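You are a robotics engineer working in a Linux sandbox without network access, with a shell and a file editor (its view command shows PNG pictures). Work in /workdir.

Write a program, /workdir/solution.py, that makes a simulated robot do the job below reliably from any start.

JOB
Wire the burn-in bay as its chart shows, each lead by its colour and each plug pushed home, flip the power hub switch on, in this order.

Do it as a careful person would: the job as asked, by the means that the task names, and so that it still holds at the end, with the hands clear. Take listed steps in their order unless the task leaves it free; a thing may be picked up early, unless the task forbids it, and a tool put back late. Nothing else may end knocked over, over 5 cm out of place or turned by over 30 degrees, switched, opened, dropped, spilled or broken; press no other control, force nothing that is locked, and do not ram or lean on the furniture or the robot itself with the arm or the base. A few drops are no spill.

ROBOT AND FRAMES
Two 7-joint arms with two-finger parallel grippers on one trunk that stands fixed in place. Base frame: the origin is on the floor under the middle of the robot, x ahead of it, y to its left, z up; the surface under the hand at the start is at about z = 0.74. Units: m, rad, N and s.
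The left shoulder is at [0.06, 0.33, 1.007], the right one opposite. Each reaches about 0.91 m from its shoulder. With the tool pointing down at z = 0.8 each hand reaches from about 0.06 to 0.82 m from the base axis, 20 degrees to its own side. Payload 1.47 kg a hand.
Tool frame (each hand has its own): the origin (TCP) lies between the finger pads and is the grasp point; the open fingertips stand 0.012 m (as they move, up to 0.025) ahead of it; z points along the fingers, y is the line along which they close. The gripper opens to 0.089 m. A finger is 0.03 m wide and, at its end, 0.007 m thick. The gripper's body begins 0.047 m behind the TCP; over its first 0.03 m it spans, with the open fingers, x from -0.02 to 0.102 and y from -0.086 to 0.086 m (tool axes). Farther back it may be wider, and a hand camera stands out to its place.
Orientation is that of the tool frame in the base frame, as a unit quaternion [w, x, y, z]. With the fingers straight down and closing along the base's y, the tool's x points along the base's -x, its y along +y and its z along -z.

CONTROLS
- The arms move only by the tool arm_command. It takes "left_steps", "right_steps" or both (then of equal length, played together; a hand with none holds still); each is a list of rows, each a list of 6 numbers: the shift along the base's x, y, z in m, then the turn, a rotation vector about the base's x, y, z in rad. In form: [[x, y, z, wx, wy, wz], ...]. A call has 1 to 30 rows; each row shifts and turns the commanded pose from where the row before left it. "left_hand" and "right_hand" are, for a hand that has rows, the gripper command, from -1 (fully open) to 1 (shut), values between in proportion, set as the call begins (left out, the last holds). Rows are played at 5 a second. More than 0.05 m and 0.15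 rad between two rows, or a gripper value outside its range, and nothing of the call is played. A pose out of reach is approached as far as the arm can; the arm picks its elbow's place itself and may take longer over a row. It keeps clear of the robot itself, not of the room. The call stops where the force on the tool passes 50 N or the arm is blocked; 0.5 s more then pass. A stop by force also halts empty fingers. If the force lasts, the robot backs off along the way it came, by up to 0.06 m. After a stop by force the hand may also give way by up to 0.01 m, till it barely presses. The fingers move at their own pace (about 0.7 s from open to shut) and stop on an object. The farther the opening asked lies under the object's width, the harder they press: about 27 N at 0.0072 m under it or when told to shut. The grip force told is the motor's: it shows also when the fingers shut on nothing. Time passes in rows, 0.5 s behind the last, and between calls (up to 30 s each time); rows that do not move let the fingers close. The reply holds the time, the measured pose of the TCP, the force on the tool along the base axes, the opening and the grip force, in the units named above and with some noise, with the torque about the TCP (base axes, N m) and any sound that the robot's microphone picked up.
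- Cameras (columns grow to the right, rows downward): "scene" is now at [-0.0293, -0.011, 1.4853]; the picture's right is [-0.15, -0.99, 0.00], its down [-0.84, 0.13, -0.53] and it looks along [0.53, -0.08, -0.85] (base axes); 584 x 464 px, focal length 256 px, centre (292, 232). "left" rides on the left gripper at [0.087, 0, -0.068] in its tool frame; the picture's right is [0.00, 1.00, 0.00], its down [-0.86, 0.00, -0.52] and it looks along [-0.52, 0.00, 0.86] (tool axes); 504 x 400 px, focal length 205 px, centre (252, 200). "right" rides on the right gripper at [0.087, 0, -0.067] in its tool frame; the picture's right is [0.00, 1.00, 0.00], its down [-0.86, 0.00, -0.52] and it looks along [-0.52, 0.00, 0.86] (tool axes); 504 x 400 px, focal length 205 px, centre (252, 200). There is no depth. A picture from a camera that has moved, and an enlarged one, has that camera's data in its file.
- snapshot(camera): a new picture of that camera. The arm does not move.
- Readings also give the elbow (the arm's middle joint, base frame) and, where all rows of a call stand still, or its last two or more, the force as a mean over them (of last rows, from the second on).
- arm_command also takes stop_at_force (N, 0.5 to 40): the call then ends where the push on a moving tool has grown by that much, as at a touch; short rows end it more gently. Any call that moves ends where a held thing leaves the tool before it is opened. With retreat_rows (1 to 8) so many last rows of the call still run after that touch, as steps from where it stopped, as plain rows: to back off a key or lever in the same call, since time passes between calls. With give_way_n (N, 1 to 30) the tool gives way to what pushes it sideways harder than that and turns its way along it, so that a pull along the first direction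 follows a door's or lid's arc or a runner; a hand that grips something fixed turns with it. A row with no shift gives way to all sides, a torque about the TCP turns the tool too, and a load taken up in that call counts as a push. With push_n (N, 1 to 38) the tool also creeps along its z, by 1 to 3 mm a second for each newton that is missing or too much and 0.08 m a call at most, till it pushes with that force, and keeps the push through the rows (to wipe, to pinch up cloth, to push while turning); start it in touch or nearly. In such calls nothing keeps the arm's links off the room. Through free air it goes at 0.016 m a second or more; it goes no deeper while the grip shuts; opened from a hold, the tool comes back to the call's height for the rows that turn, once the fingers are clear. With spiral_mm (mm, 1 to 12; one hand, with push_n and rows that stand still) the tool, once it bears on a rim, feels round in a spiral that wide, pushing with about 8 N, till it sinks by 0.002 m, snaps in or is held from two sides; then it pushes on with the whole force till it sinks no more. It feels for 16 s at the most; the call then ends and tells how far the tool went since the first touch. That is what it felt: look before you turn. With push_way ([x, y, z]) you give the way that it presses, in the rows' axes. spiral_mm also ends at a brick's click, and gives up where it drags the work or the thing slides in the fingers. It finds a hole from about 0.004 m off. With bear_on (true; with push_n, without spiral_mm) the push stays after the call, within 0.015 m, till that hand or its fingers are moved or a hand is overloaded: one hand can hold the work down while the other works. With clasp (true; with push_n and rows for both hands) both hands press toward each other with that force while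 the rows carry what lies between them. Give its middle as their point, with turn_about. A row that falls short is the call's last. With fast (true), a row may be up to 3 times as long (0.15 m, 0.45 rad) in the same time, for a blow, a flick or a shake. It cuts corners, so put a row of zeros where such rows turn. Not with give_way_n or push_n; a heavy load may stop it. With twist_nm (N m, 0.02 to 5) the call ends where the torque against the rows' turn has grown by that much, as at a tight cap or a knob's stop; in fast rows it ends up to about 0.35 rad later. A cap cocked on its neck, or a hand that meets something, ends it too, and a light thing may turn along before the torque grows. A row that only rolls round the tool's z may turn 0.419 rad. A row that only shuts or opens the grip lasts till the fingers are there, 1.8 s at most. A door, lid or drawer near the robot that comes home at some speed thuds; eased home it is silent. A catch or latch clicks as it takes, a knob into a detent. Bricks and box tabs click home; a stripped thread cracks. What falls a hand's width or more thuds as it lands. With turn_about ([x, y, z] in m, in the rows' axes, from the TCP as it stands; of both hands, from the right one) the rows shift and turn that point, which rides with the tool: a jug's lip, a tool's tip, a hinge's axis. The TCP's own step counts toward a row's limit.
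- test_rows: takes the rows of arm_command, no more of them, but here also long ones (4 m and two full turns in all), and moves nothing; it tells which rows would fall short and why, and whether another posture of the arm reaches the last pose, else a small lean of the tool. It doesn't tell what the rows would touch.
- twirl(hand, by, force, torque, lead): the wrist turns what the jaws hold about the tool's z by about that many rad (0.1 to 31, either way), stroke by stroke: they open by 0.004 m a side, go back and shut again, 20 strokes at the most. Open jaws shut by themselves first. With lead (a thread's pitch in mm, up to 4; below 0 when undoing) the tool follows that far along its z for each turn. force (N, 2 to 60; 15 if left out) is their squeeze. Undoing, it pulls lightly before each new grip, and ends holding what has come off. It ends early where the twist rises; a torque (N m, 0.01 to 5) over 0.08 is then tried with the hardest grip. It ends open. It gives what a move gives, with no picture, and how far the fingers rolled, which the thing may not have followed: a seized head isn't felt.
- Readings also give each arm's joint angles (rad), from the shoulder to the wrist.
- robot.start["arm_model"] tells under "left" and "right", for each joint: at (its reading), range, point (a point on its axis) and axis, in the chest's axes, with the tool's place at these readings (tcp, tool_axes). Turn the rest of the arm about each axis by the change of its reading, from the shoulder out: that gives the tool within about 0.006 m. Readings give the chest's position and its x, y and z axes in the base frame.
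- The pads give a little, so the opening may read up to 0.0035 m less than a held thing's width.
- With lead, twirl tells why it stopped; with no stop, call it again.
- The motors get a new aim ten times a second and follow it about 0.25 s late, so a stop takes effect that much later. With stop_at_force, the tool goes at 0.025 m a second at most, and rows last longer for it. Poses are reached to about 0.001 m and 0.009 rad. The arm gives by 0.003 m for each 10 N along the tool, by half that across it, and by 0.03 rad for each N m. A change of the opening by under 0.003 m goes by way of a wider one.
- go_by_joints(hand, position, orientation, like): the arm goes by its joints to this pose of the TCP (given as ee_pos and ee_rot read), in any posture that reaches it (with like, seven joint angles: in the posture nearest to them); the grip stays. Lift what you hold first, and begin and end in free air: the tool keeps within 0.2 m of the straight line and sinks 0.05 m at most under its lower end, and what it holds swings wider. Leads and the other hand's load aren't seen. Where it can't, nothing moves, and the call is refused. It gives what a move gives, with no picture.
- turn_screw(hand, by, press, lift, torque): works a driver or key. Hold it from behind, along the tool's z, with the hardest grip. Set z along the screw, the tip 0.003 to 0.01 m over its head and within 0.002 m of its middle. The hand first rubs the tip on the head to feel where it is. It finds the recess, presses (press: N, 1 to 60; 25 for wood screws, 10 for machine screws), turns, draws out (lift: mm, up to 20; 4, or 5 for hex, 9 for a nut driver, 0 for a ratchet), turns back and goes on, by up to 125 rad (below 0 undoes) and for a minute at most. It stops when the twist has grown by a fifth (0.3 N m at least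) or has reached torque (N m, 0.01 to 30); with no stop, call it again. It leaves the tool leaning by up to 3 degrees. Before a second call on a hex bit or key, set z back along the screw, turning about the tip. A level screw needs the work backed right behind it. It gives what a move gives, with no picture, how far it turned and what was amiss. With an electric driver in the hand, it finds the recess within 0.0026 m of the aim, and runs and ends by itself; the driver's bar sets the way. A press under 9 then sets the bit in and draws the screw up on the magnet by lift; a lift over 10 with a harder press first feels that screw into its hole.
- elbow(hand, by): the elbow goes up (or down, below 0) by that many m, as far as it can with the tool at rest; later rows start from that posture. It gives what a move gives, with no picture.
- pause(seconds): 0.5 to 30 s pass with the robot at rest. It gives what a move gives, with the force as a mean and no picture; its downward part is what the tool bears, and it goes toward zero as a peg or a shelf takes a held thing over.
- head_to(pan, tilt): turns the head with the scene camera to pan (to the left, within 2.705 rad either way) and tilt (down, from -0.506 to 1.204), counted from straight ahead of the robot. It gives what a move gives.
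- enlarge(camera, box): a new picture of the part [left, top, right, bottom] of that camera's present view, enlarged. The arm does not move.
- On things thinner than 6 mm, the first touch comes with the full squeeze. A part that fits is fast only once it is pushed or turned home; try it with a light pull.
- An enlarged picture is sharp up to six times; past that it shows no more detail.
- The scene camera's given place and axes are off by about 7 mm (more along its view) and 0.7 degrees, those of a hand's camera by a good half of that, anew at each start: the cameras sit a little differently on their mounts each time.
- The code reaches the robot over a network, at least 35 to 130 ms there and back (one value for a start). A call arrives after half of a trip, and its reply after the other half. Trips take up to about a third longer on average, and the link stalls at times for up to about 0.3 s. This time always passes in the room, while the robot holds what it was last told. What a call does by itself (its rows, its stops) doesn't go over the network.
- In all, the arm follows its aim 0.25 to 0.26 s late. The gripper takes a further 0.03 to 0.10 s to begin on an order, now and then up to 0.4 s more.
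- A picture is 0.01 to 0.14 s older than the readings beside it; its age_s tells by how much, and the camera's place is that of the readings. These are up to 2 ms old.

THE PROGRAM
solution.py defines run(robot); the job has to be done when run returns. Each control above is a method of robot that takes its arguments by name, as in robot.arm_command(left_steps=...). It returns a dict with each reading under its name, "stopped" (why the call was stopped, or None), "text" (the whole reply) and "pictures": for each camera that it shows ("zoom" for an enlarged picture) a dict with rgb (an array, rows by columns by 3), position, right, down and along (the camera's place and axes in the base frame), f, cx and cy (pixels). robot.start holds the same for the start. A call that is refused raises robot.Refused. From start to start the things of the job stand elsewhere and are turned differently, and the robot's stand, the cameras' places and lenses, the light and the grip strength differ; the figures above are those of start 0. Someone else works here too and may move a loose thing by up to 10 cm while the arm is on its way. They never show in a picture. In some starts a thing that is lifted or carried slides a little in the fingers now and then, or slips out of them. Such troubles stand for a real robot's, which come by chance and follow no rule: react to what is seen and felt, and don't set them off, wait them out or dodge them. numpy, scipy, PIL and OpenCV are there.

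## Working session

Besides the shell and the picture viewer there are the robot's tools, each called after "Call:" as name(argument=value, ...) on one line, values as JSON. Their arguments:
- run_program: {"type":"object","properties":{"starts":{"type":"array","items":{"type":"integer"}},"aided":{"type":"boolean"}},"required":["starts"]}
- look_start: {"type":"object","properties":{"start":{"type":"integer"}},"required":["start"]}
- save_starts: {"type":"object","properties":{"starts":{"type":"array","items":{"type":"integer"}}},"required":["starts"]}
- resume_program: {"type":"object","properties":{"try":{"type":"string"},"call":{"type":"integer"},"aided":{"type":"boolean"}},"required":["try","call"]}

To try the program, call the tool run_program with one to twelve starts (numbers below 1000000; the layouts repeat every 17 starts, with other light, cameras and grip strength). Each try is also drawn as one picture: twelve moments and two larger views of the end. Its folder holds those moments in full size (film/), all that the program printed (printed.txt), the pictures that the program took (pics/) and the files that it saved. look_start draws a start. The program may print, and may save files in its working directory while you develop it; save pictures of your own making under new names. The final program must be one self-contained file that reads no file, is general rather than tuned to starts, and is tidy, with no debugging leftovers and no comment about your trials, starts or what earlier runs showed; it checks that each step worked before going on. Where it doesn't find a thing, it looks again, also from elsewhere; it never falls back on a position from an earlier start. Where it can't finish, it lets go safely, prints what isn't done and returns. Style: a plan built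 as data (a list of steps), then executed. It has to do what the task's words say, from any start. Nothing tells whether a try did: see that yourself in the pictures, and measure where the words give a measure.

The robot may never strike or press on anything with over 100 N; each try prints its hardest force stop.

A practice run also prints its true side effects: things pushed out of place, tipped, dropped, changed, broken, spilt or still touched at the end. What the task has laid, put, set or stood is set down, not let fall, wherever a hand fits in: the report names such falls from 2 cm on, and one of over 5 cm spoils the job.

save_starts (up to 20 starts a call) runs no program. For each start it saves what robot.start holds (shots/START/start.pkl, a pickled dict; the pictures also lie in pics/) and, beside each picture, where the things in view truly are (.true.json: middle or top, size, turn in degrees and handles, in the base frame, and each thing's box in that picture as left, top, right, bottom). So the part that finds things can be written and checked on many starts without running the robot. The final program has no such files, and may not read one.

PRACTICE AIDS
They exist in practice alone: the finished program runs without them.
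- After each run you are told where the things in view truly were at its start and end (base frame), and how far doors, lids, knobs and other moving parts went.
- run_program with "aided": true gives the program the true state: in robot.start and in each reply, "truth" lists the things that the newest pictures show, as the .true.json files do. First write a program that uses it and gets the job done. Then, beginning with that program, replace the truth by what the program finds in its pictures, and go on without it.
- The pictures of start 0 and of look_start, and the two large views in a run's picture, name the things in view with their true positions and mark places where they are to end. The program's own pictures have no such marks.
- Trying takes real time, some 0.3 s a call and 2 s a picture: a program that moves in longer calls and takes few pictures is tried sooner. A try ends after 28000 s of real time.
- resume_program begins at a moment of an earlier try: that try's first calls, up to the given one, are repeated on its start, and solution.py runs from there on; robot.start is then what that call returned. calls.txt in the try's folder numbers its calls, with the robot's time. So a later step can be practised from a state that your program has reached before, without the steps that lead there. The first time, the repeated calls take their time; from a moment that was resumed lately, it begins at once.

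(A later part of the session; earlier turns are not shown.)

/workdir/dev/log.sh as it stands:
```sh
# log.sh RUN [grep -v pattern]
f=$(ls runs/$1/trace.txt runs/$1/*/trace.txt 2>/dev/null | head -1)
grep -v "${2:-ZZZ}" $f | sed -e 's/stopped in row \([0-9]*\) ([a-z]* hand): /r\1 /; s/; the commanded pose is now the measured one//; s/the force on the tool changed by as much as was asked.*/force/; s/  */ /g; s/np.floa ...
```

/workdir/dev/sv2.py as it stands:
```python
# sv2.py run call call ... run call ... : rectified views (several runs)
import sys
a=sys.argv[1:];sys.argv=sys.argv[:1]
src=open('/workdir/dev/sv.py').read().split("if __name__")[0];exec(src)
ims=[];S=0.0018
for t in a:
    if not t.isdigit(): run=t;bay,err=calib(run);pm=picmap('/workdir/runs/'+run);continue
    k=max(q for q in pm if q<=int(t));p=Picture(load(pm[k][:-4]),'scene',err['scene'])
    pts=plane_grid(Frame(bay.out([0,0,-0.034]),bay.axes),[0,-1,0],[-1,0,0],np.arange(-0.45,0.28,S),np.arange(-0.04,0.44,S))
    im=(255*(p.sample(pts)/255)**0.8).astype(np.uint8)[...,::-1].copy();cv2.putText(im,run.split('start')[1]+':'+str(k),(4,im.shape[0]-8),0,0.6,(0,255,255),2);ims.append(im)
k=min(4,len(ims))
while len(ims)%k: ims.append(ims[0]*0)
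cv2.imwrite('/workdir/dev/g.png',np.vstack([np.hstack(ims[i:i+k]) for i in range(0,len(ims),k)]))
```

Call:
run_program(starts=[3,5,6,8,9,10,11,12,13,14,15,16], aided=true)

```text
start 3: the program ran to its end; ended at 802 s after 414 calls; force stops 0; side effects: none; picture: runs/014_start3/film.png
truly, at the start (base frame, m): purple usb lead middle [0.463, 0.024, 0.742]; purple plug middle [0.46, -0.072, 0.744], turned -170.0 degrees; purple plug middle [0.499, -0.065, 0.744], turned -170.0 degrees; yellow network lead middle [0.348, 0.09, 0.745]; yellow plug middle [0.356, -0.028, 0.746], turned -160.0 degrees; yellow plug middle [0.426, -0.008, 0.746], turned -151.0 degrees; green network lead middle [0.414, -0.397, 0.742]; green plug middle [0.44, -0.261, 0.746], turned -2.0 degrees; green plug middle [0.48, -0.263, 0.746], turned -2.0 degrees; red power lead middle [0.338, 0.077, 0.744]; red plug middle [0.241, -0.02, 0.746], turned 145.0 degrees; red plug middle [0.279, -0.046, 0.746], turned 148.0 degrees; orange power lead middle [0.274, -0.31, 0.743]; orange plug middle [0.304, -0.197, 0.746], turned -25.0 degrees; orange plug middle [0.34, -0.214, 0.746], turned -25.0 degrees; power hub switch middle [0.597, -0.172, 0.813], slid to 0.0 (shut 0.0, open 0.016)
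truly, at the end (base frame, m): purple usb lead middle [0.446, 0.186, 0.763]; purple plug middle [0.53, 0.212, 0.778], turned -90.0 degrees; purple plug middle [0.53, 0.151, 0.779], turned -90.0 degrees; yellow network lead middle [0.424, 0.076, 0.761]; yellow plug middle [0.532, 0.022, 0.778], turned -91.0 degrees; yellow plug middle [0.532, 0.114, 0.778], turned -90.0 degrees; green network lead middle [0.4, -0.182, 0.76]; green plug middle [0.532, -0.05, 0.778], turned -90.0 degrees; green plug middle [0.532, -0.314, 0.778], turned -90.0 degrees; red power lead middle [0.408, -0.019, 0.76]; red plug middle [0.53, -0.142, 0.778], turned -91.0 degrees; red plug middle [0.531, 0.077, 0.778], turned -90.0 degrees; orange power lead middle [0.49, -0.329, 0.768]; orange plug middle [0.53, -0.351, 0.779], turned -89.0 degrees; orange plug middle [0.53, -0.218, 0.778], turned 87.0 degrees; power hub switch middle [0.597, -0.188, 0.813], slid to 0.016 (shut 0.0, open 0.016)
truly, parts that move: power hub switch slides from 0 (shut) to 16 (open) mm: 0 at the start, 0 to 16 on the way, 16 at the end
The bay is wired and the power hub is on.

start 5: the program ran to its end; ended at 1140 s after 567 calls; force stops 0; side effects: none; picture: runs/014_start5/film.png
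truly, at the start (base frame, m): purple usb lead middle [0.545, -0.058, 0.742]; purple plug middle [0.51, -0.148, 0.744], turned 170.0 degrees; purple plug middle [0.549, -0.154, 0.744], turned 170.0 degrees; yellow network lead middle [0.434, 0.061, 0.743]; yellow plug middle [0.365, -0.035, 0.746], turned 154.0 degrees; yellow plug middle [0.401, -0.053, 0.746], turned 154.0 degrees; green network lead middle [0.467, -0.361, 0.743]; green plug middle [0.505, -0.218, 0.746], turned -23.0 degrees; green plug middle [0.542, -0.234, 0.746], turned -23.0 degrees; red power lead middle [0.326, 0.021, 0.743]; red plug middle [0.305, -0.113, 0.746], turned 180.0 degrees; red plug middle [0.345, -0.113, 0.746], turned 180.0 degrees; orange power lead middle [0.366, -0.326, 0.743]; orange plug middle [0.302, -0.229, 0.746], turned 24.0 degrees; orange plug middle [0.338, -0.213, 0.746], turned 24.0 degrees; power hub switch middle [0.647, -0.222, 0.813], slid to 0.0 (shut 0.0, open 0.016)
truly, at the end (base frame, m): purple usb lead middle [0.498, 0.141, 0.763]; purple plug middle [0.58, 0.162, 0.778], turned -90.0 degrees; purple plug middle [0.58, 0.101, 0.778], turned -90.0 degrees; yellow network lead middle [0.469, 0.019, 0.761]; yellow plug middle [0.582, -0.028, 0.779], turned -90.0 degrees; yellow plug middle [0.582, 0.064, 0.778], turned -90.0 degrees; green network lead middle [0.479, -0.238, 0.764]; green plug middle [0.582, -0.364, 0.778], turned -90.0 degrees; green plug middle [0.582, -0.1, 0.779], turned -89.0 degrees; red power lead middle [0.457, -0.081, 0.759]; red plug middle [0.581, -0.192, 0.779], turned -91.0 degrees; red plug middle [0.581, 0.027, 0.778], turned -90.0 degrees; orange power lead middle [0.475, -0.312, 0.761]; orange plug middle [0.58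, -0.268, 0.777], turned -90.0 degrees; orange plug middle [0.581, -0.401, 0.778], turned -91.0 degrees; power hub switch middle [0.647, -0.238, 0.813], slid to 0.016 (shut 0.0, open 0.016)
truly, parts that move: power hub switch slides from 0 (shut) to 16 (open) mm: 0 at the start, 0 to 16 on the way, 16 at the end
The bay is wired and the power hub is on.

start 6: the program ran to its end; ended at 1324 s after 639 calls; force stops 0; side effects: none; picture: runs/014_start6/film.png
truly, at the start (base frame, m): purple usb lead middle [0.47, 0.026, 0.742]; purple plug middle [0.447, -0.068, 0.744], turned 178.0 degrees; purple plug middle [0.487, -0.069, 0.744], turned 178.0 degrees; yellow network lead middle [0.354, 0.07, 0.743]; yellow plug middle [0.339, -0.05, 0.746], turned -177.0 degrees; yellow plug middle [0.381, -0.042, 0.746], turned 178.0 degrees; green network lead middle [0.469, -0.385, 0.743]; green plug middle [0.44, -0.24, 0.746], turned 4.0 degrees; green plug middle [0.48, -0.237, 0.746], turned 4.0 degrees; red power lead middle [0.352, 0.134, 0.744]; red plug middle [0.255, 0.038, 0.746], turned 143.0 degrees; red plug middle [0.288, 0.015, 0.746], turned 147.0 degrees; orange power lead middle [0.325, -0.246, 0.743]; orange plug middle [0.302, -0.132, 0.746], turned 2.0 degrees; orange plug middle [0.342, -0.131, 0.746], turned 2.0 degrees; power hub switch middle [0.597, -0.222, 0.813], slid to 0.0 (shut 0.0, open 0.016)
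truly, at the end (base frame, m): purple usb lead middle [0.438, 0.132, 0.764]; purple plug middle [0.53, 0.101, 0.779], turned -90.0 degrees; purple plug middle [0.53, 0.162, 0.778], turned -90.0 degrees; yellow network lead middle [0.418, 0.019, 0.761]; yellow plug middle [0.532, -0.028, 0.778], turned -90.0 degrees; yellow plug middle [0.532, 0.064, 0.778], turned -90.0 degrees; green network lead middle [0.4, -0.231, 0.756]; green plug middle [0.532, -0.101, 0.778], turned -89.0 degrees; green plug middle [0.531, -0.363, 0.778], turned -93.0 degrees; red power lead middle [0.406, -0.08, 0.76]; red plug middle [0.53, -0.192, 0.779], turned -91.0 degrees; red plug middle [0.53, 0.027, 0.778], turned -90.0 degrees; orange power lead middle [0.465, -0.303, 0.79]; orange plug middle [0.53, -0.268, 0.779], turned 72.0 degrees; orange plug middle [0.53, -0.401, 0.777], turned 91.0 degrees; power hub switch middle [0.597, -0.238, 0.813], slid to 0.016 (shut 0.0, open 0.016)
truly, parts that move: power hub switch slides from 0 (shut) to 16 (open) mm: 0 at the start, 0 to 16 on the way, 16 at the end
The bay is wired and the power hub is on.

start 8: the program ran to its end; ended at 613 s after 305 calls; force stops 0; side effects: none; picture: runs/014_start8/film.png
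truly, at the start (base frame, m): purple usb lead middle [0.582, 0.124, 0.742]; purple plug middle [0.521, 0.049, 0.744], turned 153.0 degrees; purple plug middle [0.556, 0.031, 0.744], turned 153.0 degrees; yellow network lead middle [0.505, 0.021, 0.743]; yellow plug middle [0.549, -0.054, 0.746], turned 178.0 degrees; yellow plug middle [0.589, -0.056, 0.746], turned 178.0 degrees; green network lead middle [0.605, -0.302, 0.742]; green plug middle [0.571, -0.168, 0.746], turned 23.0 degrees; green plug middle [0.608, -0.152, 0.746], turned 23.0 degrees; red power lead middle [0.374, 0.113, 0.743]; red plug middle [0.345, -0.02, 0.746], turned 177.0 degrees; red plug middle [0.385, -0.023, 0.746], turned 177.0 degrees; orange power lead middle [0.418, -0.224, 0.743]; orange plug middle [0.36, -0.123, 0.746], turned 20.0 degrees; orange plug middle [0.397, -0.109, 0.746], turned 20.0 degrees; power hub switch middle [0.697, -0.172, 0.813], slid to 0.0 (shut 0.0, open 0.016)
truly, at the end (base frame, m): purple usb lead middle [0.554, 0.214, 0.762]; purple plug middle [0.63, 0.151, 0.779], turned -90.0 degrees; purple plug middle [0.63, 0.212, 0.778], turned -90.0 degrees; yellow network lead middle [0.533, 0.029, 0.761]; yellow plug middle [0.632, 0.022, 0.779], turned -90.0 degrees; yellow plug middle [0.632, 0.114, 0.778], turned -90.0 degrees; green network lead middle [0.522, -0.177, 0.761]; green plug middle [0.632, -0.05, 0.778], turned 90.0 degrees; green plug middle [0.632, -0.314, 0.778], turned 90.0 degrees; red power lead middle [0.507, -0.031, 0.759]; red plug middle [0.631, -0.142, 0.779], turned -90.0 degrees; red plug middle [0.631, 0.077, 0.779], turned -90.0 degrees; orange power lead middle [0.52, -0.286, 0.761]; orange plug middle [0.631, -0.218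, 0.779], turned -89.0 degrees; orange plug middle [0.631, -0.351, 0.778], turned -90.0 degrees; power hub switch middle [0.697, -0.188, 0.813], slid to 0.016 (shut 0.0, open 0.016)
truly, parts that move: power hub switch slides from 0 (shut) to 16 (open) mm: 0 at the start, 0 to 16 on the way, 16 at the end
The bay is wired and the power hub is on.

start 9: the program ran to its end; ended at 637 s after 322 calls; force stops 0; side effects: none; picture: runs/014_start9/film.png
truly, at the start (base frame, m): purple usb lead middle [0.529, 0.117, 0.742]; purple plug middle [0.542, 0.022, 0.744], turned -160.0 degrees; purple plug middle [0.58, 0.035, 0.744], turned -160.0 degrees; yellow network lead middle [0.387, 0.002, 0.743]; yellow plug middle [0.377, -0.115, 0.746], turned -175.0 degrees; yellow plug middle [0.417, -0.113, 0.746], turned -175.0 degrees; green network lead middle [0.562, -0.213, 0.743]; green plug middle [0.575, -0.066, 0.746], turned -13.0 degrees; green plug middle [0.614, -0.074, 0.746], turned -13.0 degrees; red power lead middle [0.347, 0.13, 0.743]; red plug middle [0.33, -0.004, 0.746], turned -179.0 degrees; red plug middle [0.37, -0.004, 0.746], turned -179.0 degrees; orange power lead middle [0.408, -0.316, 0.743]; orange plug middle [0.348, -0.216, 0.746], turned 21.0 degrees; orange plug middle [0.386, -0.202, 0.746], turned 21.0 degrees; power hub switch middle [0.697, -0.222, 0.813], slid to 0.0 (shut 0.0, open 0.016)
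truly, at the end (base frame, m): purple usb lead middle [0.538, 0.132, 0.765]; purple plug middle [0.63, 0.101, 0.779], turned -90.0 degrees; purple plug middle [0.63, 0.162, 0.778], turned -90.0 degrees; yellow network lead middle [0.524, 0.028, 0.762]; yellow plug middle [0.632, -0.027, 0.778], turned -91.0 degrees; yellow plug middle [0.632, 0.064, 0.778], turned -91.0 degrees; green network lead middle [0.546, -0.262, 0.758]; green plug middle [0.632, -0.364, 0.778], turned -90.0 degrees; green plug middle [0.632, -0.1, 0.778], turned -90.0 degrees; red power lead middle [0.508, -0.07, 0.76]; red plug middle [0.631, -0.192, 0.779], turned -90.0 degrees; red plug middle [0.631, 0.027, 0.778], turned -90.0 degrees; orange power lead middle [0.52, -0.336, 0.762]; orange plug middle [0.631, -0.268, 0.779], turned -89.0 degrees; orange plug middle [0.631, -0.401, 0.779], turned -90.0 degrees; power hub switch middle [0.697, -0.238, 0.813], slid to 0.016 (shut 0.0, open 0.016)
truly, parts that move: power hub switch slides from 0 (shut) to 16 (open) mm: 0 at the start, 0 to 16 on the way, 16 at the end
The bay is wired and the power hub is on.

start 10: the program ran to its end; ended at 760 s after 385 calls; force stops 0; side effects: none; picture: runs/014_start10/film.png
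truly, at the start (base frame, m): purple usb lead middle [0.497, 0.091, 0.742]; purple plug middle [0.477, -0.003, 0.744], turned -180.0 degrees; purple plug middle [0.517, -0.003, 0.744], turned 180.0 degrees; yellow network lead middle [0.301, 0.183, 0.744]; yellow plug middle [0.342, 0.069, 0.746], turned -148.0 degrees; yellow plug middle [0.377, 0.095, 0.746], turned -151.0 degrees; green network lead middle [0.384, -0.257, 0.743]; green plug middle [0.411, -0.112, 0.746], turned -18.0 degrees; green plug middle [0.449, -0.125, 0.746], turned -18.0 degrees; red power lead middle [0.332, 0.179, 0.743]; red plug middle [0.243, 0.083, 0.746], turned 148.0 degrees; red plug middle [0.277, 0.049, 0.746], turned 150.0 degrees; orange power lead middle [0.281, -0.347, 0.743]; orange plug middle [0.286, -0.231, 0.746], turned -12.0 degrees; orange plug middle [0.325, -0.239, 0.746], turned -12.0 degrees; power hub switch middle [0.597, -0.172, 0.813], slid to 0.0 (shut 0.0, open 0.016)
truly, at the end (base frame, m): purple usb lead middle [0.446, 0.186, 0.763]; purple plug middle [0.53, 0.212, 0.778], turned -90.0 degrees; purple plug middle [0.53, 0.151, 0.779], turned -90.0 degrees; yellow network lead middle [0.432, 0.039, 0.782]; yellow plug middle [0.532, 0.023, 0.778], turned -93.0 degrees; yellow plug middle [0.532, 0.113, 0.778], turned -89.0 degrees; green network lead middle [0.403, -0.174, 0.758]; green plug middle [0.532, -0.05, 0.778], turned -90.0 degrees; green plug middle [0.532, -0.314, 0.778], turned -90.0 degrees; red power lead middle [0.423, -0.018, 0.772]; red plug middle [0.531, -0.142, 0.779], turned -90.0 degrees; red plug middle [0.531, 0.077, 0.778], turned -90.0 degrees; orange power lead middle [0.449, -0.259, 0.763]; orange plug middle [0.53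, -0.351, 0.778], turned -91.0 degrees; orange plug middle [0.53, -0.218, 0.779], turned -91.0 degrees; power hub switch middle [0.597, -0.188, 0.813], slid to 0.016 (shut 0.0, open 0.016)
truly, parts that move: power hub switch slides from 0 (shut) to 16 (open) mm: 0 at the start, 0 to 16 on the way, 16 at the end
The bay is wired and the power hub is on.

start 11: the program ran to its end; ended at 719 s after 363 calls; force stops 0; side effects: none; picture: runs/014_start11/film.png
truly, at the start (base frame, m): purple usb lead middle [0.462, 0.062, 0.742]; purple plug middle [0.46, -0.036, 0.744], turned -162.0 degrees; purple plug middle [0.498, -0.024, 0.744], turned -163.0 degrees; yellow network lead middle [0.415, 0.153, 0.743]; yellow plug middle [0.38, 0.041, 0.746], turned 172.0 degrees; yellow plug middle [0.419, 0.035, 0.746], turned 172.0 degrees; green network lead middle [0.518, -0.372, 0.743]; green plug middle [0.476, -0.23, 0.746], turned 9.0 degrees; green plug middle [0.516, -0.224, 0.746], turned 9.0 degrees; red power lead middle [0.287, 0.139, 0.743]; red plug middle [0.299, 0.004, 0.746], turned -166.0 degrees; red plug middle [0.338, 0.013, 0.746], turned -167.0 degrees; orange power lead middle [0.322, -0.241, 0.743]; orange plug middle [0.33, -0.125, 0.746], turned -14.0 degrees; orange plug middle [0.368, -0.135, 0.746], turned -14.0 degrees; power hub switch middle [0.647, -0.172, 0.813], slid to 0.0 (shut 0.0, open 0.016)
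truly, at the end (base frame, m): purple usb lead middle [0.488, 0.191, 0.766]; purple plug middle [0.58, 0.151, 0.779], turned -90.0 degrees; purple plug middle [0.58, 0.212, 0.778], turned -90.0 degrees; yellow network lead middle [0.468, 0.069, 0.761]; yellow plug middle [0.582, 0.022, 0.778], turned -90.0 degrees; yellow plug middle [0.582, 0.114, 0.778], turned -90.0 degrees; green network lead middle [0.452, -0.184, 0.756]; green plug middle [0.582, -0.05, 0.778], turned -90.0 degrees; green plug middle [0.582, -0.314, 0.778], turned -90.0 degrees; red power lead middle [0.457, -0.03, 0.76]; red plug middle [0.581, -0.142, 0.778], turned -91.0 degrees; red plug middle [0.58, 0.077, 0.779], turned -91.0 degrees; orange power lead middle [0.47, -0.286, 0.761]; orange plug middle [0.581, -0.218, 0.779], turned -89.0 degrees; orange plug middle [0.581, -0.351, 0.778], turned -90.0 degrees; power hub switch middle [0.647, -0.188, 0.813], slid to 0.016 (shut 0.0, open 0.016)
truly, parts that move: power hub switch slides from 0 (shut) to 16 (open) mm: 0 at the start, 0 to 16 on the way, 16 at the end
The bay is wired and the power hub is on.

start 12: the program ran to its end; ended at 679 s after 338 calls; force stops 0; side effects: none; picture: runs/014_start12/film.png
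truly, at the start (base frame, m): purple usb lead middle [0.532, 0.099, 0.742]; purple plug middle [0.468, 0.027, 0.745], turned 150.0 degrees; purple plug middle [0.503, 0.007, 0.744], turned 150.0 degrees; yellow network lead middle [0.426, 0.037, 0.743]; yellow plug middle [0.449, -0.063, 0.746], turned 177.0 degrees; yellow plug middle [0.489, -0.065, 0.746], turned 177.0 degrees; green network lead middle [0.557, -0.367, 0.742]; green plug middle [0.538, -0.231, 0.746], turned 19.0 degrees; green plug middle [0.576, -0.218, 0.746], turned 19.0 degrees; red power lead middle [0.275, 0.161, 0.742]; red plug middle [0.295, 0.027, 0.746], turned -163.0 degrees; red plug middle [0.333, 0.038, 0.746], turned -163.0 degrees; orange power lead middle [0.378, -0.167, 0.743]; orange plug middle [0.296, -0.085, 0.746], turned 35.0 degrees; orange plug middle [0.329, -0.062, 0.746], turned 35.0 degrees; power hub switch middle [0.647, -0.172, 0.813], slid to 0.0 (shut 0.0, open 0.016)
truly, at the end (base frame, m): purple usb lead middle [0.501, 0.211, 0.762]; purple plug middle [0.58, 0.151, 0.779], turned -90.0 degrees; purple plug middle [0.58, 0.212, 0.778], turned -90.0 degrees; yellow network lead middle [0.478, 0.039, 0.76]; yellow plug middle [0.582, 0.022, 0.778], turned -90.0 degrees; yellow plug middle [0.583, 0.114, 0.778], turned -90.0 degrees; green network lead middle [0.481, -0.188, 0.758]; green plug middle [0.582, -0.314, 0.778], turned -90.0 degrees; green plug middle [0.582, -0.05, 0.779], turned -89.0 degrees; red power lead middle [0.457, -0.031, 0.759]; red plug middle [0.581, -0.142, 0.779], turned -90.0 degrees; red plug middle [0.581, 0.077, 0.778], turned -90.0 degrees; orange power lead middle [0.471, -0.287, 0.761]; orange plug middle [0.58,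 -0.218, 0.779], turned -90.0 degrees; orange plug middle [0.58, -0.351, 0.779], turned -90.0 degrees; power hub switch middle [0.647, -0.188, 0.813], slid to 0.016 (shut 0.0, open 0.016)
truly, parts that move: power hub switch slides from 0 (shut) to 16 (open) mm: 0 at the start, 0 to 16 on the way, 16 at the end
The bay is wired and the power hub is on.

start 13: the program ran to its end; ended at 720 s after 362 calls; force stops 0; side effects: none; picture: runs/014_start13/film.png
truly, at the start (base frame, m): purple usb lead middle [0.503, 0.127, 0.742]; purple plug middle [0.528, 0.034, 0.744], turned -153.0 degrees; purple plug middle [0.564, 0.052, 0.744], turned -153.0 degrees; yellow network lead middle [0.518, 0.004, 0.743]; yellow plug middle [0.553, -0.044, 0.746], turned 153.0 degrees; yellow plug middle [0.589, -0.062, 0.746], turned 153.0 degrees; green network lead middle [0.499, -0.286, 0.743]; green plug middle [0.531, -0.142, 0.746], turned -20.0 degrees; green plug middle [0.569, -0.156, 0.746], turned -20.0 degrees; red power lead middle [0.303, 0.167, 0.736]; red plug middle [0.332, 0.034, 0.746], turned -157.0 degrees; red plug middle [0.369, 0.05, 0.746], turned -157.0 degrees; orange power lead middle [0.331, -0.168, 0.743]; orange plug middle [0.341, -0.052, 0.746], turned -15.0 degrees; orange plug middle [0.38, -0.062, 0.746], turned -15.0 degrees; power hub switch middle [0.697, -0.172, 0.813], slid to 0.0 (shut 0.0, open 0.016)
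truly, at the end (base frame, m): purple usb lead middle [0.538, 0.182, 0.765]; purple plug middle [0.63, 0.151, 0.779], turned -90.0 degrees; purple plug middle [0.63, 0.212, 0.778], turned -90.0 degrees; yellow network lead middle [0.56, 0.007, 0.76]; yellow plug middle [0.632, 0.022, 0.778], turned -90.0 degrees; yellow plug middle [0.632, 0.114, 0.778], turned -91.0 degrees; green network lead middle [0.502, -0.183, 0.756]; green plug middle [0.632, -0.05, 0.778], turned -90.0 degrees; green plug middle [0.632, -0.314, 0.778], turned -90.0 degrees; red power lead middle [0.507, -0.031, 0.759]; red plug middle [0.631, -0.142, 0.778], turned -90.0 degrees; red plug middle [0.63, 0.077, 0.779], turned -90.0 degrees; orange power lead middle [0.52, -0.286, 0.762]; orange plug middle [0.631, -0.218, 0.779], turned -90.0 degrees; orange plug middle [0.631, -0.351, 0.779], turned -91.0 degrees; power hub switch middle [0.697, -0.188, 0.813], slid to 0.016 (shut 0.0, open 0.016)
truly, parts that move: power hub switch slides from 0 (shut) to 16 (open) mm: 0 at the start, 0 to 16 on the way, 16 at the end
The bay is wired and the power hub is on.

start 14: the program ran to its end; ended at 640 s after 313 calls; force stops 0; side effects: none; picture: runs/014_start14/film.png
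truly, at the start (base frame, m): purple usb lead middle [0.505, 0.095, 0.742]; purple plug middle [0.491, -0.001, 0.744], turned -177.0 degrees; purple plug middle [0.531, 0.002, 0.744], turned -177.0 degrees; yellow network lead middle [0.409, 0.08, 0.743]; yellow plug middle [0.411, -0.037, 0.746], turned -169.0 degrees; yellow plug middle [0.451, -0.03, 0.746], turned -169.0 degrees; green network lead middle [0.384, -0.327, 0.742]; green plug middle [0.364, -0.179, 0.746], turned -20.0 degrees; green plug middle [0.401, -0.193, 0.746], turned -20.0 degrees; red power lead middle [0.255, 0.157, 0.743]; red plug middle [0.232, 0.023, 0.746], turned 179.0 degrees; red plug middle [0.272, 0.022, 0.746], turned 179.0 degrees; orange power lead middle [0.329, -0.374, 0.743]; orange plug middle [0.281, -0.268, 0.746], turned 14.0 degrees; orange plug middle [0.32, -0.258, 0.746], turned 14.0 degrees; power hub switch middle [0.597, -0.172, 0.813], slid to 0.0 (shut 0.0, open 0.016)
truly, at the end (base frame, m): purple usb lead middle [0.446, 0.185, 0.763]; purple plug middle [0.53, 0.212, 0.779], turned -90.0 degrees; purple plug middle [0.53, 0.151, 0.779], turned -90.0 degrees; yellow network lead middle [0.419, 0.069, 0.761]; yellow plug middle [0.532, 0.022, 0.778], turned -90.0 degrees; yellow plug middle [0.532, 0.114, 0.778], turned -90.0 degrees; green network lead middle [0.404, -0.196, 0.756]; green plug middle [0.532, -0.05, 0.778], turned -90.0 degrees; green plug middle [0.532, -0.314, 0.778], turned -90.0 degrees; red power lead middle [0.407, -0.031, 0.76]; red plug middle [0.531, -0.142, 0.779], turned -91.0 degrees; red plug middle [0.53, 0.077, 0.779], turned -90.0 degrees; orange power lead middle [0.421, -0.286, 0.761]; orange plug middle [0.531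, -0.218, 0.779], turned -90.0 degrees; orange plug middle [0.53, -0.351, 0.779], turned -90.0 degrees; power hub switch middle [0.597, -0.188, 0.813], slid to 0.016 (shut 0.0, open 0.016)
truly, parts that move: power hub switch slides from 0 (shut) to 16 (open) mm: 0 at the start, 0 to 16 on the way, 16 at the end
The bay is wired and the power hub is on.

start 15: the program ran to its end; ended at 831 s after 412 calls; force stops 0; side effects: none; picture: runs/014_start15/film.png
truly, at the start (base frame, m): purple usb lead middle [0.517, 0.179, 0.742]; purple plug middle [0.472, 0.103, 0.744], turned 146.0 degrees; purple plug middle [0.505, 0.08, 0.744], turned 146.0 degrees; yellow network lead middle [0.433, 0.089, 0.743]; yellow plug middle [0.385, -0.009, 0.746], turned 147.0 degrees; yellow plug middle [0.418, -0.031, 0.746], turned 147.0 degrees; green network lead middle [0.504, -0.369, 0.743]; green plug middle [0.491, -0.244, 0.746], turned 33.0 degrees; green plug middle [0.524, -0.223, 0.746], turned 33.0 degrees; red power lead middle [0.278, 0.19, 0.743]; red plug middle [0.254, 0.056, 0.746], turned 178.0 degrees; red plug middle [0.294, 0.055, 0.746], turned 178.0 degrees; orange power lead middle [0.296, -0.192, 0.743]; orange plug middle [0.256, -0.083, 0.746], turned 10.0 degrees; orange plug middle [0.296, -0.076, 0.746], turned 10.0 degrees; power hub switch middle [0.597, -0.172, 0.813], slid to 0.0 (shut 0.0, open 0.016)
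truly, at the end (base frame, m): purple usb lead middle [0.441, 0.165, 0.761]; purple plug middle [0.531, 0.151, 0.778], turned -90.0 degrees; purple plug middle [0.53, 0.212, 0.778], turned -90.0 degrees; yellow network lead middle [0.422, 0.048, 0.761]; yellow plug middle [0.532, 0.022, 0.779], turned -90.0 degrees; yellow plug middle [0.532, 0.114, 0.778], turned -90.0 degrees; green network lead middle [0.406, -0.161, 0.757]; green plug middle [0.532, -0.05, 0.779], turned -90.0 degrees; green plug middle [0.532, -0.314, 0.778], turned -90.0 degrees; red power lead middle [0.407, -0.031, 0.76]; red plug middle [0.53, -0.142, 0.779], turned -91.0 degrees; red plug middle [0.531, 0.077, 0.779], turned -90.0 degrees; orange power lead middle [0.42, -0.286, 0.761]; orange plug middle [0.531, -0.218, 0.778], turned -90.0 degrees; orange plug middle [0.531, -0.351, 0.778], turned -90.0 degrees; power hub switch middle [0.597, -0.188, 0.813], slid to 0.016 (shut 0.0, open 0.016)
truly, parts that move: power hub switch slides from 0 (shut) to 16 (open) mm: 0 at the start, 0 to 16 on the way, 16 at the end
The bay is wired and the power hub is on.

start 16: the program ran to its end; ended at 829 s after 436 calls; force stops 0; side effects: none; picture: runs/014_start16/film.png
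truly, at the start (base frame, m): purple usb lead middle [0.574, 0.098, 0.742]; purple plug middle [0.544, 0.019, 0.744], turned 150.0 degrees; purple plug middle [0.579, -0.001, 0.744], turned 150.0 degrees; yellow network lead middle [0.38, 0.022, 0.743]; yellow plug middle [0.369, -0.096, 0.746], turned -176.0 degrees; yellow plug middle [0.409, -0.092, 0.746], turned -176.0 degrees; green network lead middle [0.406, -0.246, 0.743]; green plug middle [0.464, -0.11, 0.746], turned -31.0 degrees; green plug middle [0.498, -0.131, 0.746], turned -31.0 degrees; red power lead middle [0.267, 0.087, 0.741]; red plug middle [0.29, -0.047, 0.746], turned -162.0 degrees; red plug middle [0.328, -0.034, 0.746], turned -162.0 degrees; orange power lead middle [0.33, -0.301, 0.744]; orange plug middle [0.302, -0.188, 0.746], turned 5.0 degrees; orange plug middle [0.341, -0.185, 0.746], turned 2.0 degrees; power hub switch middle [0.647, -0.222, 0.813], slid to 0.0 (shut 0.0, open 0.016)
truly, at the end (base frame, m): purple usb lead middle [0.529, 0.091, 0.767]; purple plug middle [0.58, 0.162, 0.777], turned -89.0 degrees; purple plug middle [0.58, 0.102, 0.778], turned -93.0 degrees; yellow network lead middle [0.468, 0.019, 0.761]; yellow plug middle [0.582, -0.028, 0.778], turned -90.0 degrees; yellow plug middle [0.582, 0.064, 0.778], turned -90.0 degrees; green network lead middle [0.452, -0.233, 0.756]; green plug middle [0.582, -0.1, 0.779], turned -90.0 degrees; green plug middle [0.582, -0.364, 0.778], turned -90.0 degrees; red power lead middle [0.456, -0.081, 0.76]; red plug middle [0.58, -0.192, 0.779], turned -91.0 degrees; red plug middle [0.581, 0.027, 0.778], turned -90.0 degrees; orange power lead middle [0.47, -0.336, 0.761]; orange plug middle [0.581,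 -0.268, 0.779], turned -89.0 degrees; orange plug middle [0.581, -0.401, 0.778], turned -90.0 degrees; power hub switch middle [0.647, -0.238, 0.813], slid to 0.016 (shut 0.0, open 0.016)
truly, parts that move: power hub switch slides from 0 (shut) to 16 (open) mm: 0 at the start, 0 to 16 on the way, 16 at the end
The bay is wired and the power hub is on.
```

```bash
cd /workdir; cat > dev/brief.sh <<'E'
# brief.sh RUN : only the decisions and the troubles
sh dev/log.sh $1 "touch\| check \| true \| hold \|grasped\|calib\|pushed.*True\|seen.* 0.0$\|knob\|click\|level\|bay \|stop 3 \|switch \[\|stop 8 .*force\|is wired" | sed -e 's/ -0.03[0-9]*\]/]/g; s/computer //; s/network //; s/power //; s/drive //; s/PRINT //'
E
for s in 5 6; do echo == $s; sh dev/brief.sh 014_start$s; done
```

```text
== 5
49 purple 3 [-0.087 0.068] -99.9 dock USB left 0
71 purple 3 [-0.104 0.288] -94.9 black USB left 0
93 yellow 2 [-0.195 0.168] -109.9 black NET left 0
115 yellow 2 [-0.222 0.192] -89.9 switch 1 right 0
125 spare -0.3251 -0.295
138 green 2 [-0.082 0.023] 65.0 white NET right 0
138 tow 0.054 [-0.07 -0.047] -114.4 right [-0.12 -0.04] -114.4383
145 pinch 0.0035 [0.525 -0.277 0.766] 63.9809 0.0005
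155 green 6 [-0.08 0.022] 65.0 white NET right 0
161 stop 5 r3 force
161 green lead: the fingers came down on something
165 green 6 [-0.11 0.016] 85.0 white NET right 0
171 stop 5 r3 force
171 green lead: the fingers came down on something
175 green 6 [-0.08 0.022] 65.0 white NET right 1
181 stop 5 r3 force
181 green lead: the fingers came down on something
185 green 6 [-0.11 0.016] 85.0 white NET right 1
191 stop 5 r3 force
191 green lead: the fingers came down on something
195 green 6 [-0.08 0.022] 65.0 white NET right 2
195 tow 0.078 [-0.117 -0.051] 68.4 right [-0.14 -0.04] 68.4325
199 ELBOW arm_command [0.137 -0.379 1.29 ] [0.477 -0.282 0.829]
199 spare -0.4109 -0.322
202 stop 5 r5 force
203 pinch 0.0048 [0.477 -0.281 0.768] 82.5836 0.0
206 spare -0.3274 -0.3311
208 stop 4 r1 force
213 green 5 [-0.11 0.032] 70.0 white NET right 0
219 stop 5 r3 force
219 green lead: the fingers came down on something
223 green 5 [-0.139 0.029] 90.0 white NET right 0
229 stop 5 r3 force
229 green lead: the fingers came down on something
233 green 5 [-0.109 0.032] 70.0 white NET right 1
239 stop 5 r3 force
239 green lead: the fingers came down on something
243 green 5 [-0.139 0.027] 90.0 white NET right 1
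249 stop 5 r3 force
249 green lead: the fingers came down on something
253 green 5 [-0.109 0.032] 70.0 white NET right 2
253 tow 0.078 [-0.14 -0.043] 74.3 right [-0.16 -0.07] 74.3821
260 pinch 0.0034 [0.455 -0.274 0.767] 87.9426 0.0
270 green 3 [-0.125 0.004] 65.0 white NET right 0
276 stop 5 r3 force
276 green lead: the fingers came down on something
280 red 2 [-0.248 0.103] -89.9 black 12 V left 0
302 red 1 [-0.288 0.107] -94.9 hub A right 0
311 spare -0.3682 -0.3106
325 orange 3 [-0.261 0.03] 115.0 white 12 V right 0
347 orange 3 [-0.272 -0.034] 105.0 hub C right 0
356 spare -0.3498 -0.295
358 spare -0.4163 -0.295
379 green 5 [-0.126 0.003] 70.0 white NET right 0
385 stop 5 r3 force
385 green lead: the fingers came down on something
389 green 5 [-0.156 -0.002] 95.0 white NET right 0
395 stop 5 r3 force
395 green lead: the fingers came down on something
399 green 5 [-0.126 0.002] 70.0 white NET right 1
405 stop 5 r3 force
405 green lead: the fingers came down on something
409 green 5 [-0.156 -0.002] 95.0 white NET right 1
415 stop 5 r3 force
415 green lead: the fingers came down on something
419 green 5 [-0.126 0.003] 70.0 white NET right 2
419 tow 0.126 [-0.149 -0.122] -86.0 right [-0.14 -0.1] -86.0425
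426 pinch 0.0036 [0.445 -0.351 0.766] 62.5895 0.0005
436 green 3 [-0.182 0.037] 90.0 white NET right 0
442 stop 5 r4 force
442 green lead: the fingers came down on something
446 green 3 [-0.182 0.037] 90.0 white NET right 1
452 stop 5 r3 force
452 green lead: the fingers came down on something
456 green 4 [-0.161 0.011] 125.0 white NET right 2
456 tow 0.102 [-0.119 -0.084] 79.7 right [-0.1 -0.07] 79.7075
463 pinch 0.0033 [0.472 -0.314 0.766] 65.4858 0.003
473 green 3 [-0.169 -0.077] -149.9 switch 3 right 0
481 stop 5.0 r2 force
481 green lead: the plug was held back or lost on the way
482 stop 4 r2 force
487 green 2 [-0.187 0.054] 80.0 white NET right 0
509 green 6 [-0.172 -0.086] -179.9 switch 3 right 1
509 tow 0.062 [-0.107 -0.094] -32.3 right [-0.12 -0.04] -32.3864
511 ELBOW arm_command [0.116 -0.353 1.299] [0.486 -0.324 0.861]
513 ELBOW arm_command [0.138 -0.392 1.287] [0.488 -0.324 0.831]
513 spare -0.4246 -0.3291
517 pinch 0.0027 [0.487 -0.324 0.766] 64.9789 0.0
518 spare -0.3288 -0.324
520 spare -0.3258 -0.3278
522 stop 4 r1 force
527 green 3 [-0.175 -0.02] 160.0 switch 3 right 0
531 spare -0.3255 -0.3229
== 6
49 purple 4 [-0.056 0.148] -89.9 dock USB left 0
71 purple 1 [-0.115 0.257] -64.9 black USB left 0
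93 yellow 2 [-0.162 0.181] -79.9 black NET left 0
115 yellow 3 [-0.2 0.169] -74.9 switch 1 right 0
137 green 2 [-0.063 0.002] 90.0 white NET right 0
145 spare -0.3254 -0.3255
146 spare -0.3338 -0.3335
147 spare -0.3347 -0.3304
148 spare -0.3348 -0.323
160 green 4 [-0.105 -0.048] 90.0 switch 3 right 0
182 red 3 [-0.261 0.24] -104.9 black 12 V left 0
204 red 1 [-0.308 0.235] -109.9 hub A left 0
224 TEXT left hand out of reach, approached as far as the arm can: row 1 (row 1: the arm is stretched; short by 0.016 m and 0.0 rad)
226 orange 3 [-0.201 0.111] 90.0 white 12 V right 0
229 seen [0.342 -0.118 0.746] 91.6457 [0.023 0.029] 0.078
229 tow 0.102 [-0.194 0.005] 98.6 right [-0.2 -0.01] 98.6412
237 pinch 0.0031 [0.35 -0.225 0.766] 62.1524 0.0
247 orange 4 [-0.193 0.097] 85.0 white 12 V right 0
250 seen [0.352 -0.133 0.746] 83.6176 [0.023 0.027] 0.06
250 tow 0.106 [-0.194 -0.012] 88.389 right [-0.22 -0.01] 88.389
258 pinch 0.0037 [0.351 -0.242 0.766] 64.0268 0.0
263 stop 4 r1 force
268 orange 6 [-0.261 0.101] 115.0 white 12 V right 0
271 seen [0.282 -0.13 0.746] 118.2356 [0.023 0.027] 0.091
271 tow 0.146 [-0.182 -0.026] -60.1 right [-0.18 -0.01] -60.1784
279 pinch 0.0026 [0.364 -0.257 0.767] 60.3152 0.0005
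289 orange 6 [-0.197 0.041] 25.0 white 12 V right 0
295 stop 5 r5 force
298 spare -0.3318 -0.295
300 spare -0.4467 -0.3118
302 ELBOW arm_command [0.113 -0.365 1.297] [0.436 -0.402 0.804]
302 spare -0.4487 -0.295
308 pushed [-2.228 -1.095 5.338] False
311 STOPPED arm_command r3 the held thing left the tool
311 again [1.972 -0.195 6.138] False
315 pushed [1.2 -5.698 5.379] False
318 again [1.2 -6.398 5.579] False
320 orange lead: the plug did not snap in
324 orange 7 [-0.107 -0.038] 45.0 white 12 V right 0
346 orange 7 [-0.036 -0.24] 45.0 hub C right 0
346 tow 0.126 [-0.124 -0.249] 62.6 right [-0.18 -0.16] 62.6931
352 stop 5 r5 force
353 pinch 0.0034 [0.412 -0.474 0.768] 40.8068 0.012
357 stop 5.0 r10 force
360 stop 4.0 r7 force
366 orange 9 [-0.066 -0.172] 80.0 hub C right 0
366 tow 0.066 [-0.098 -0.225] 8.4 right [-0.14 -0.19] 8.4271
369 orange lead: the cable is not where it was
372 orange 8 [-0.085 -0.146] 105.0 hub C right 0
379 tow 0.062 [-0.074 -0.211] 63.1 right [-0.1 -0.22] 63.1025
382 ELBOW arm_command [0.111 -0.357 1.297] [0.471 -0.441 0.86 ]
383 orange lead: the cable is not where it was
386 orange 8 [-0.066 -0.172] 80.0 hub C right 1
386 tow 0.082 [-0.114 -0.226] -2.078 right [-0.16 -0.19] -2.078
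389 orange lead: the cable is not where it was
392 orange 9 [-0.183 -0.189] 135.0 hub C right 0
399 tow 0.094 [-0.097 -0.225] 8.9 right [-0.1 -0.19] 8.9915
403 orange lead: the cable is not where it was
406 orange 9 [-0.085 -0.146] 105.0 hub C right 1
413 tow 0.11 [-0.116 -0.226] -3.3 right [-0.14 -0.22] -3.3376
417 orange lead: the cable is not where it was
420 orange 9 [-0.073 -0.22] 10.0 hub C right 1
427 tow 0.09 [-0.163 -0.211] 142.7 right [-0.2 -0.16] 142.7868
432 spare -0.3477 -0.3471
433 ELBOW arm_command [0.108 -0.348 1.3 ] [0.381 -0.442 0.774]
434 ELBOW arm_command [0.118 -0.35 1.301] [0.381 -0.442 0.766]
435 ELBOW arm_command [0.118 -0.35 1.301] [0.381 -0.442 0.765]
435 pinch 0.0033 [0.381 -0.442 0.765] 65.5613 0.0005
436 spare -0.327 -0.2977
459 stop 18 r10 force
465 orange 7 [-0.091 -0.218] -74.9 hub C right 0
465 tow 0.17 [-0.122 -0.219] -6.6 right [-0.16 -0.04] -6.6358
468 orange lead: the cable is not where it was
471 orange 6 [-0.091 -0.218] -74.9 hub C right 1
471 tow 0.17 [-0.122 -0.219] -7.1 right [-0.16 -0.04] -7.1138
474 orange lead: the cable is not where it was
477 orange 7 [-0.105 -0.184] -174.9 hub C right 0
487 stop 5 r5 force
487 orange lead: the fingers came down on something
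491 orange 7 [-0.079 -0.188] -54.9 hub C right 0
496 orange lead: the fingers came down on something
500 orange 8 [-0.101 -0.139] 115.0 hub C right 0
510 stop 5 r5 force
510 orange lead: the fingers came down on something
514 orange 7 [-0.084 -0.191] -74.9 hub C right 1
520 stop 5 r5 force
520 orange lead: the fingers came down on something
524 orange 7 [-0.084 -0.19] -79.9 hub C right 2
524 tow 0.062 [-0.1 -0.14] -54.2 right [-0.14 -0.13] -54.2525
531 pinch 0.008 [0.442 -0.372 0.766] 72.0777 -0.0035
537 orange 8 [-0.078 -0.188] -69.9 hub C right 3
543 stop 5 r5 force
543 orange lead: the fingers came down on something
547 orange 7 [-0.073 -0.187] -59.9 hub C right 4
553 stop 5 r5 force
553 orange lead: the fingers came down on something
557 orange 8 [-0.072 -0.186] -59.9 hub C right 5
557 tow 0.154 [-0.107 -0.212] 27.2 right [-0.16 -0.04] 27.2593
563 stop 5 r5 force
564 pinch 0.003 [0.433 -0.432 0.765] 56.6786 0.012
573 TEXT heard: thud
574 orange 5 [-0.125 -0.112] 0.0 hub C right 0
588 spare -0.3972 -0.295
615 stop 18 r12 force
```

```bash
cd /workdir && cat dev/pc.py | head -30; python dev/pc.py 014_start5 138 155 158 168 216 226
```

```text
# pc.py run call... : montage of the pictures taken at these calls
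import sys,glob,cv2,numpy as np
def picmap(run):
    fs=sorted(glob.glob(f'{run}/pics/*.png'),key=lambda f:int(f.split('/')[-1].split('_')[0]))[3:]
    calls=[int(l.split()[0]) for l in open(f'{run}/calls.txt') if l.split()[3] in('enlarge','snapshot')]
    return dict(zip(calls[len(calls)-len(fs):],fs))
if __name__=='__main__':
    ims=[]
    for a in sys.argv[1:]:
        if not a.isdigit(): pm=picmap('/workdir/runs/'+a);continue
        k=max(c for c in pm if c<=int(a));im=cv2.imread(pm[k])
        im=cv2.resize(im,(454,360),interpolation=cv2.INTER_AREA);cv2.putText(im,str(k),(4,18),0,0.6,(0,255,255),2);ims.append(im)
    k=min(4,len(ims))
    while len(ims)%k: ims.append(ims[0]*0)
    cv2.imwrite('/workdir/dev/g.png',np.vstack([np.hstack(ims[i:i+k]) for i in range(0,len(ims),k)]))
```

View /workdir/dev/g.png

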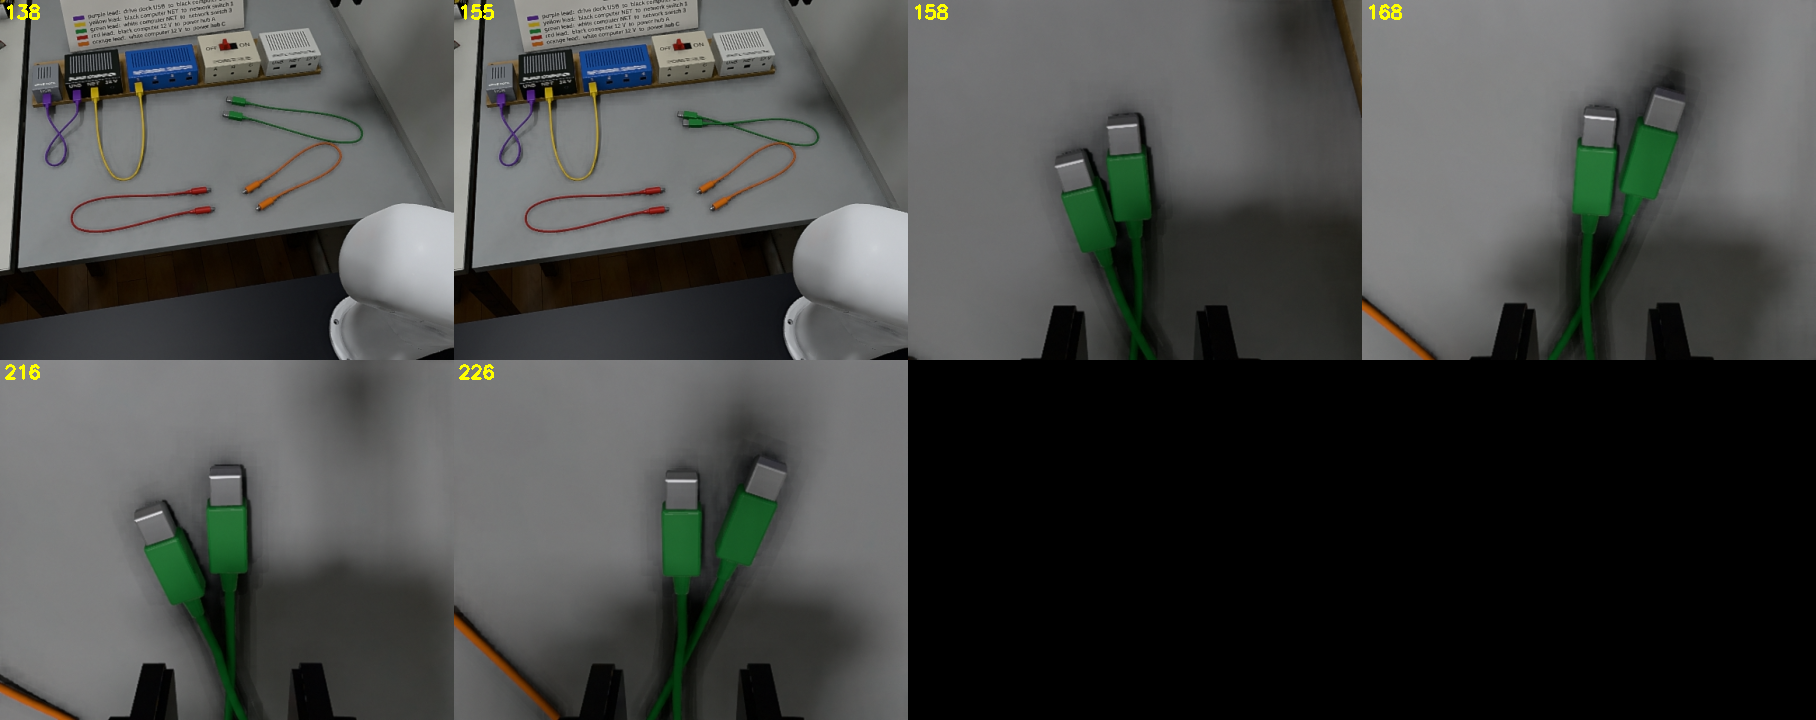

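```bash
cd /workdir && python dev/sv2.py 014_start6 226 247 268 289 324 346 366 392 465 477 524 574
```

```text
(no output)
```

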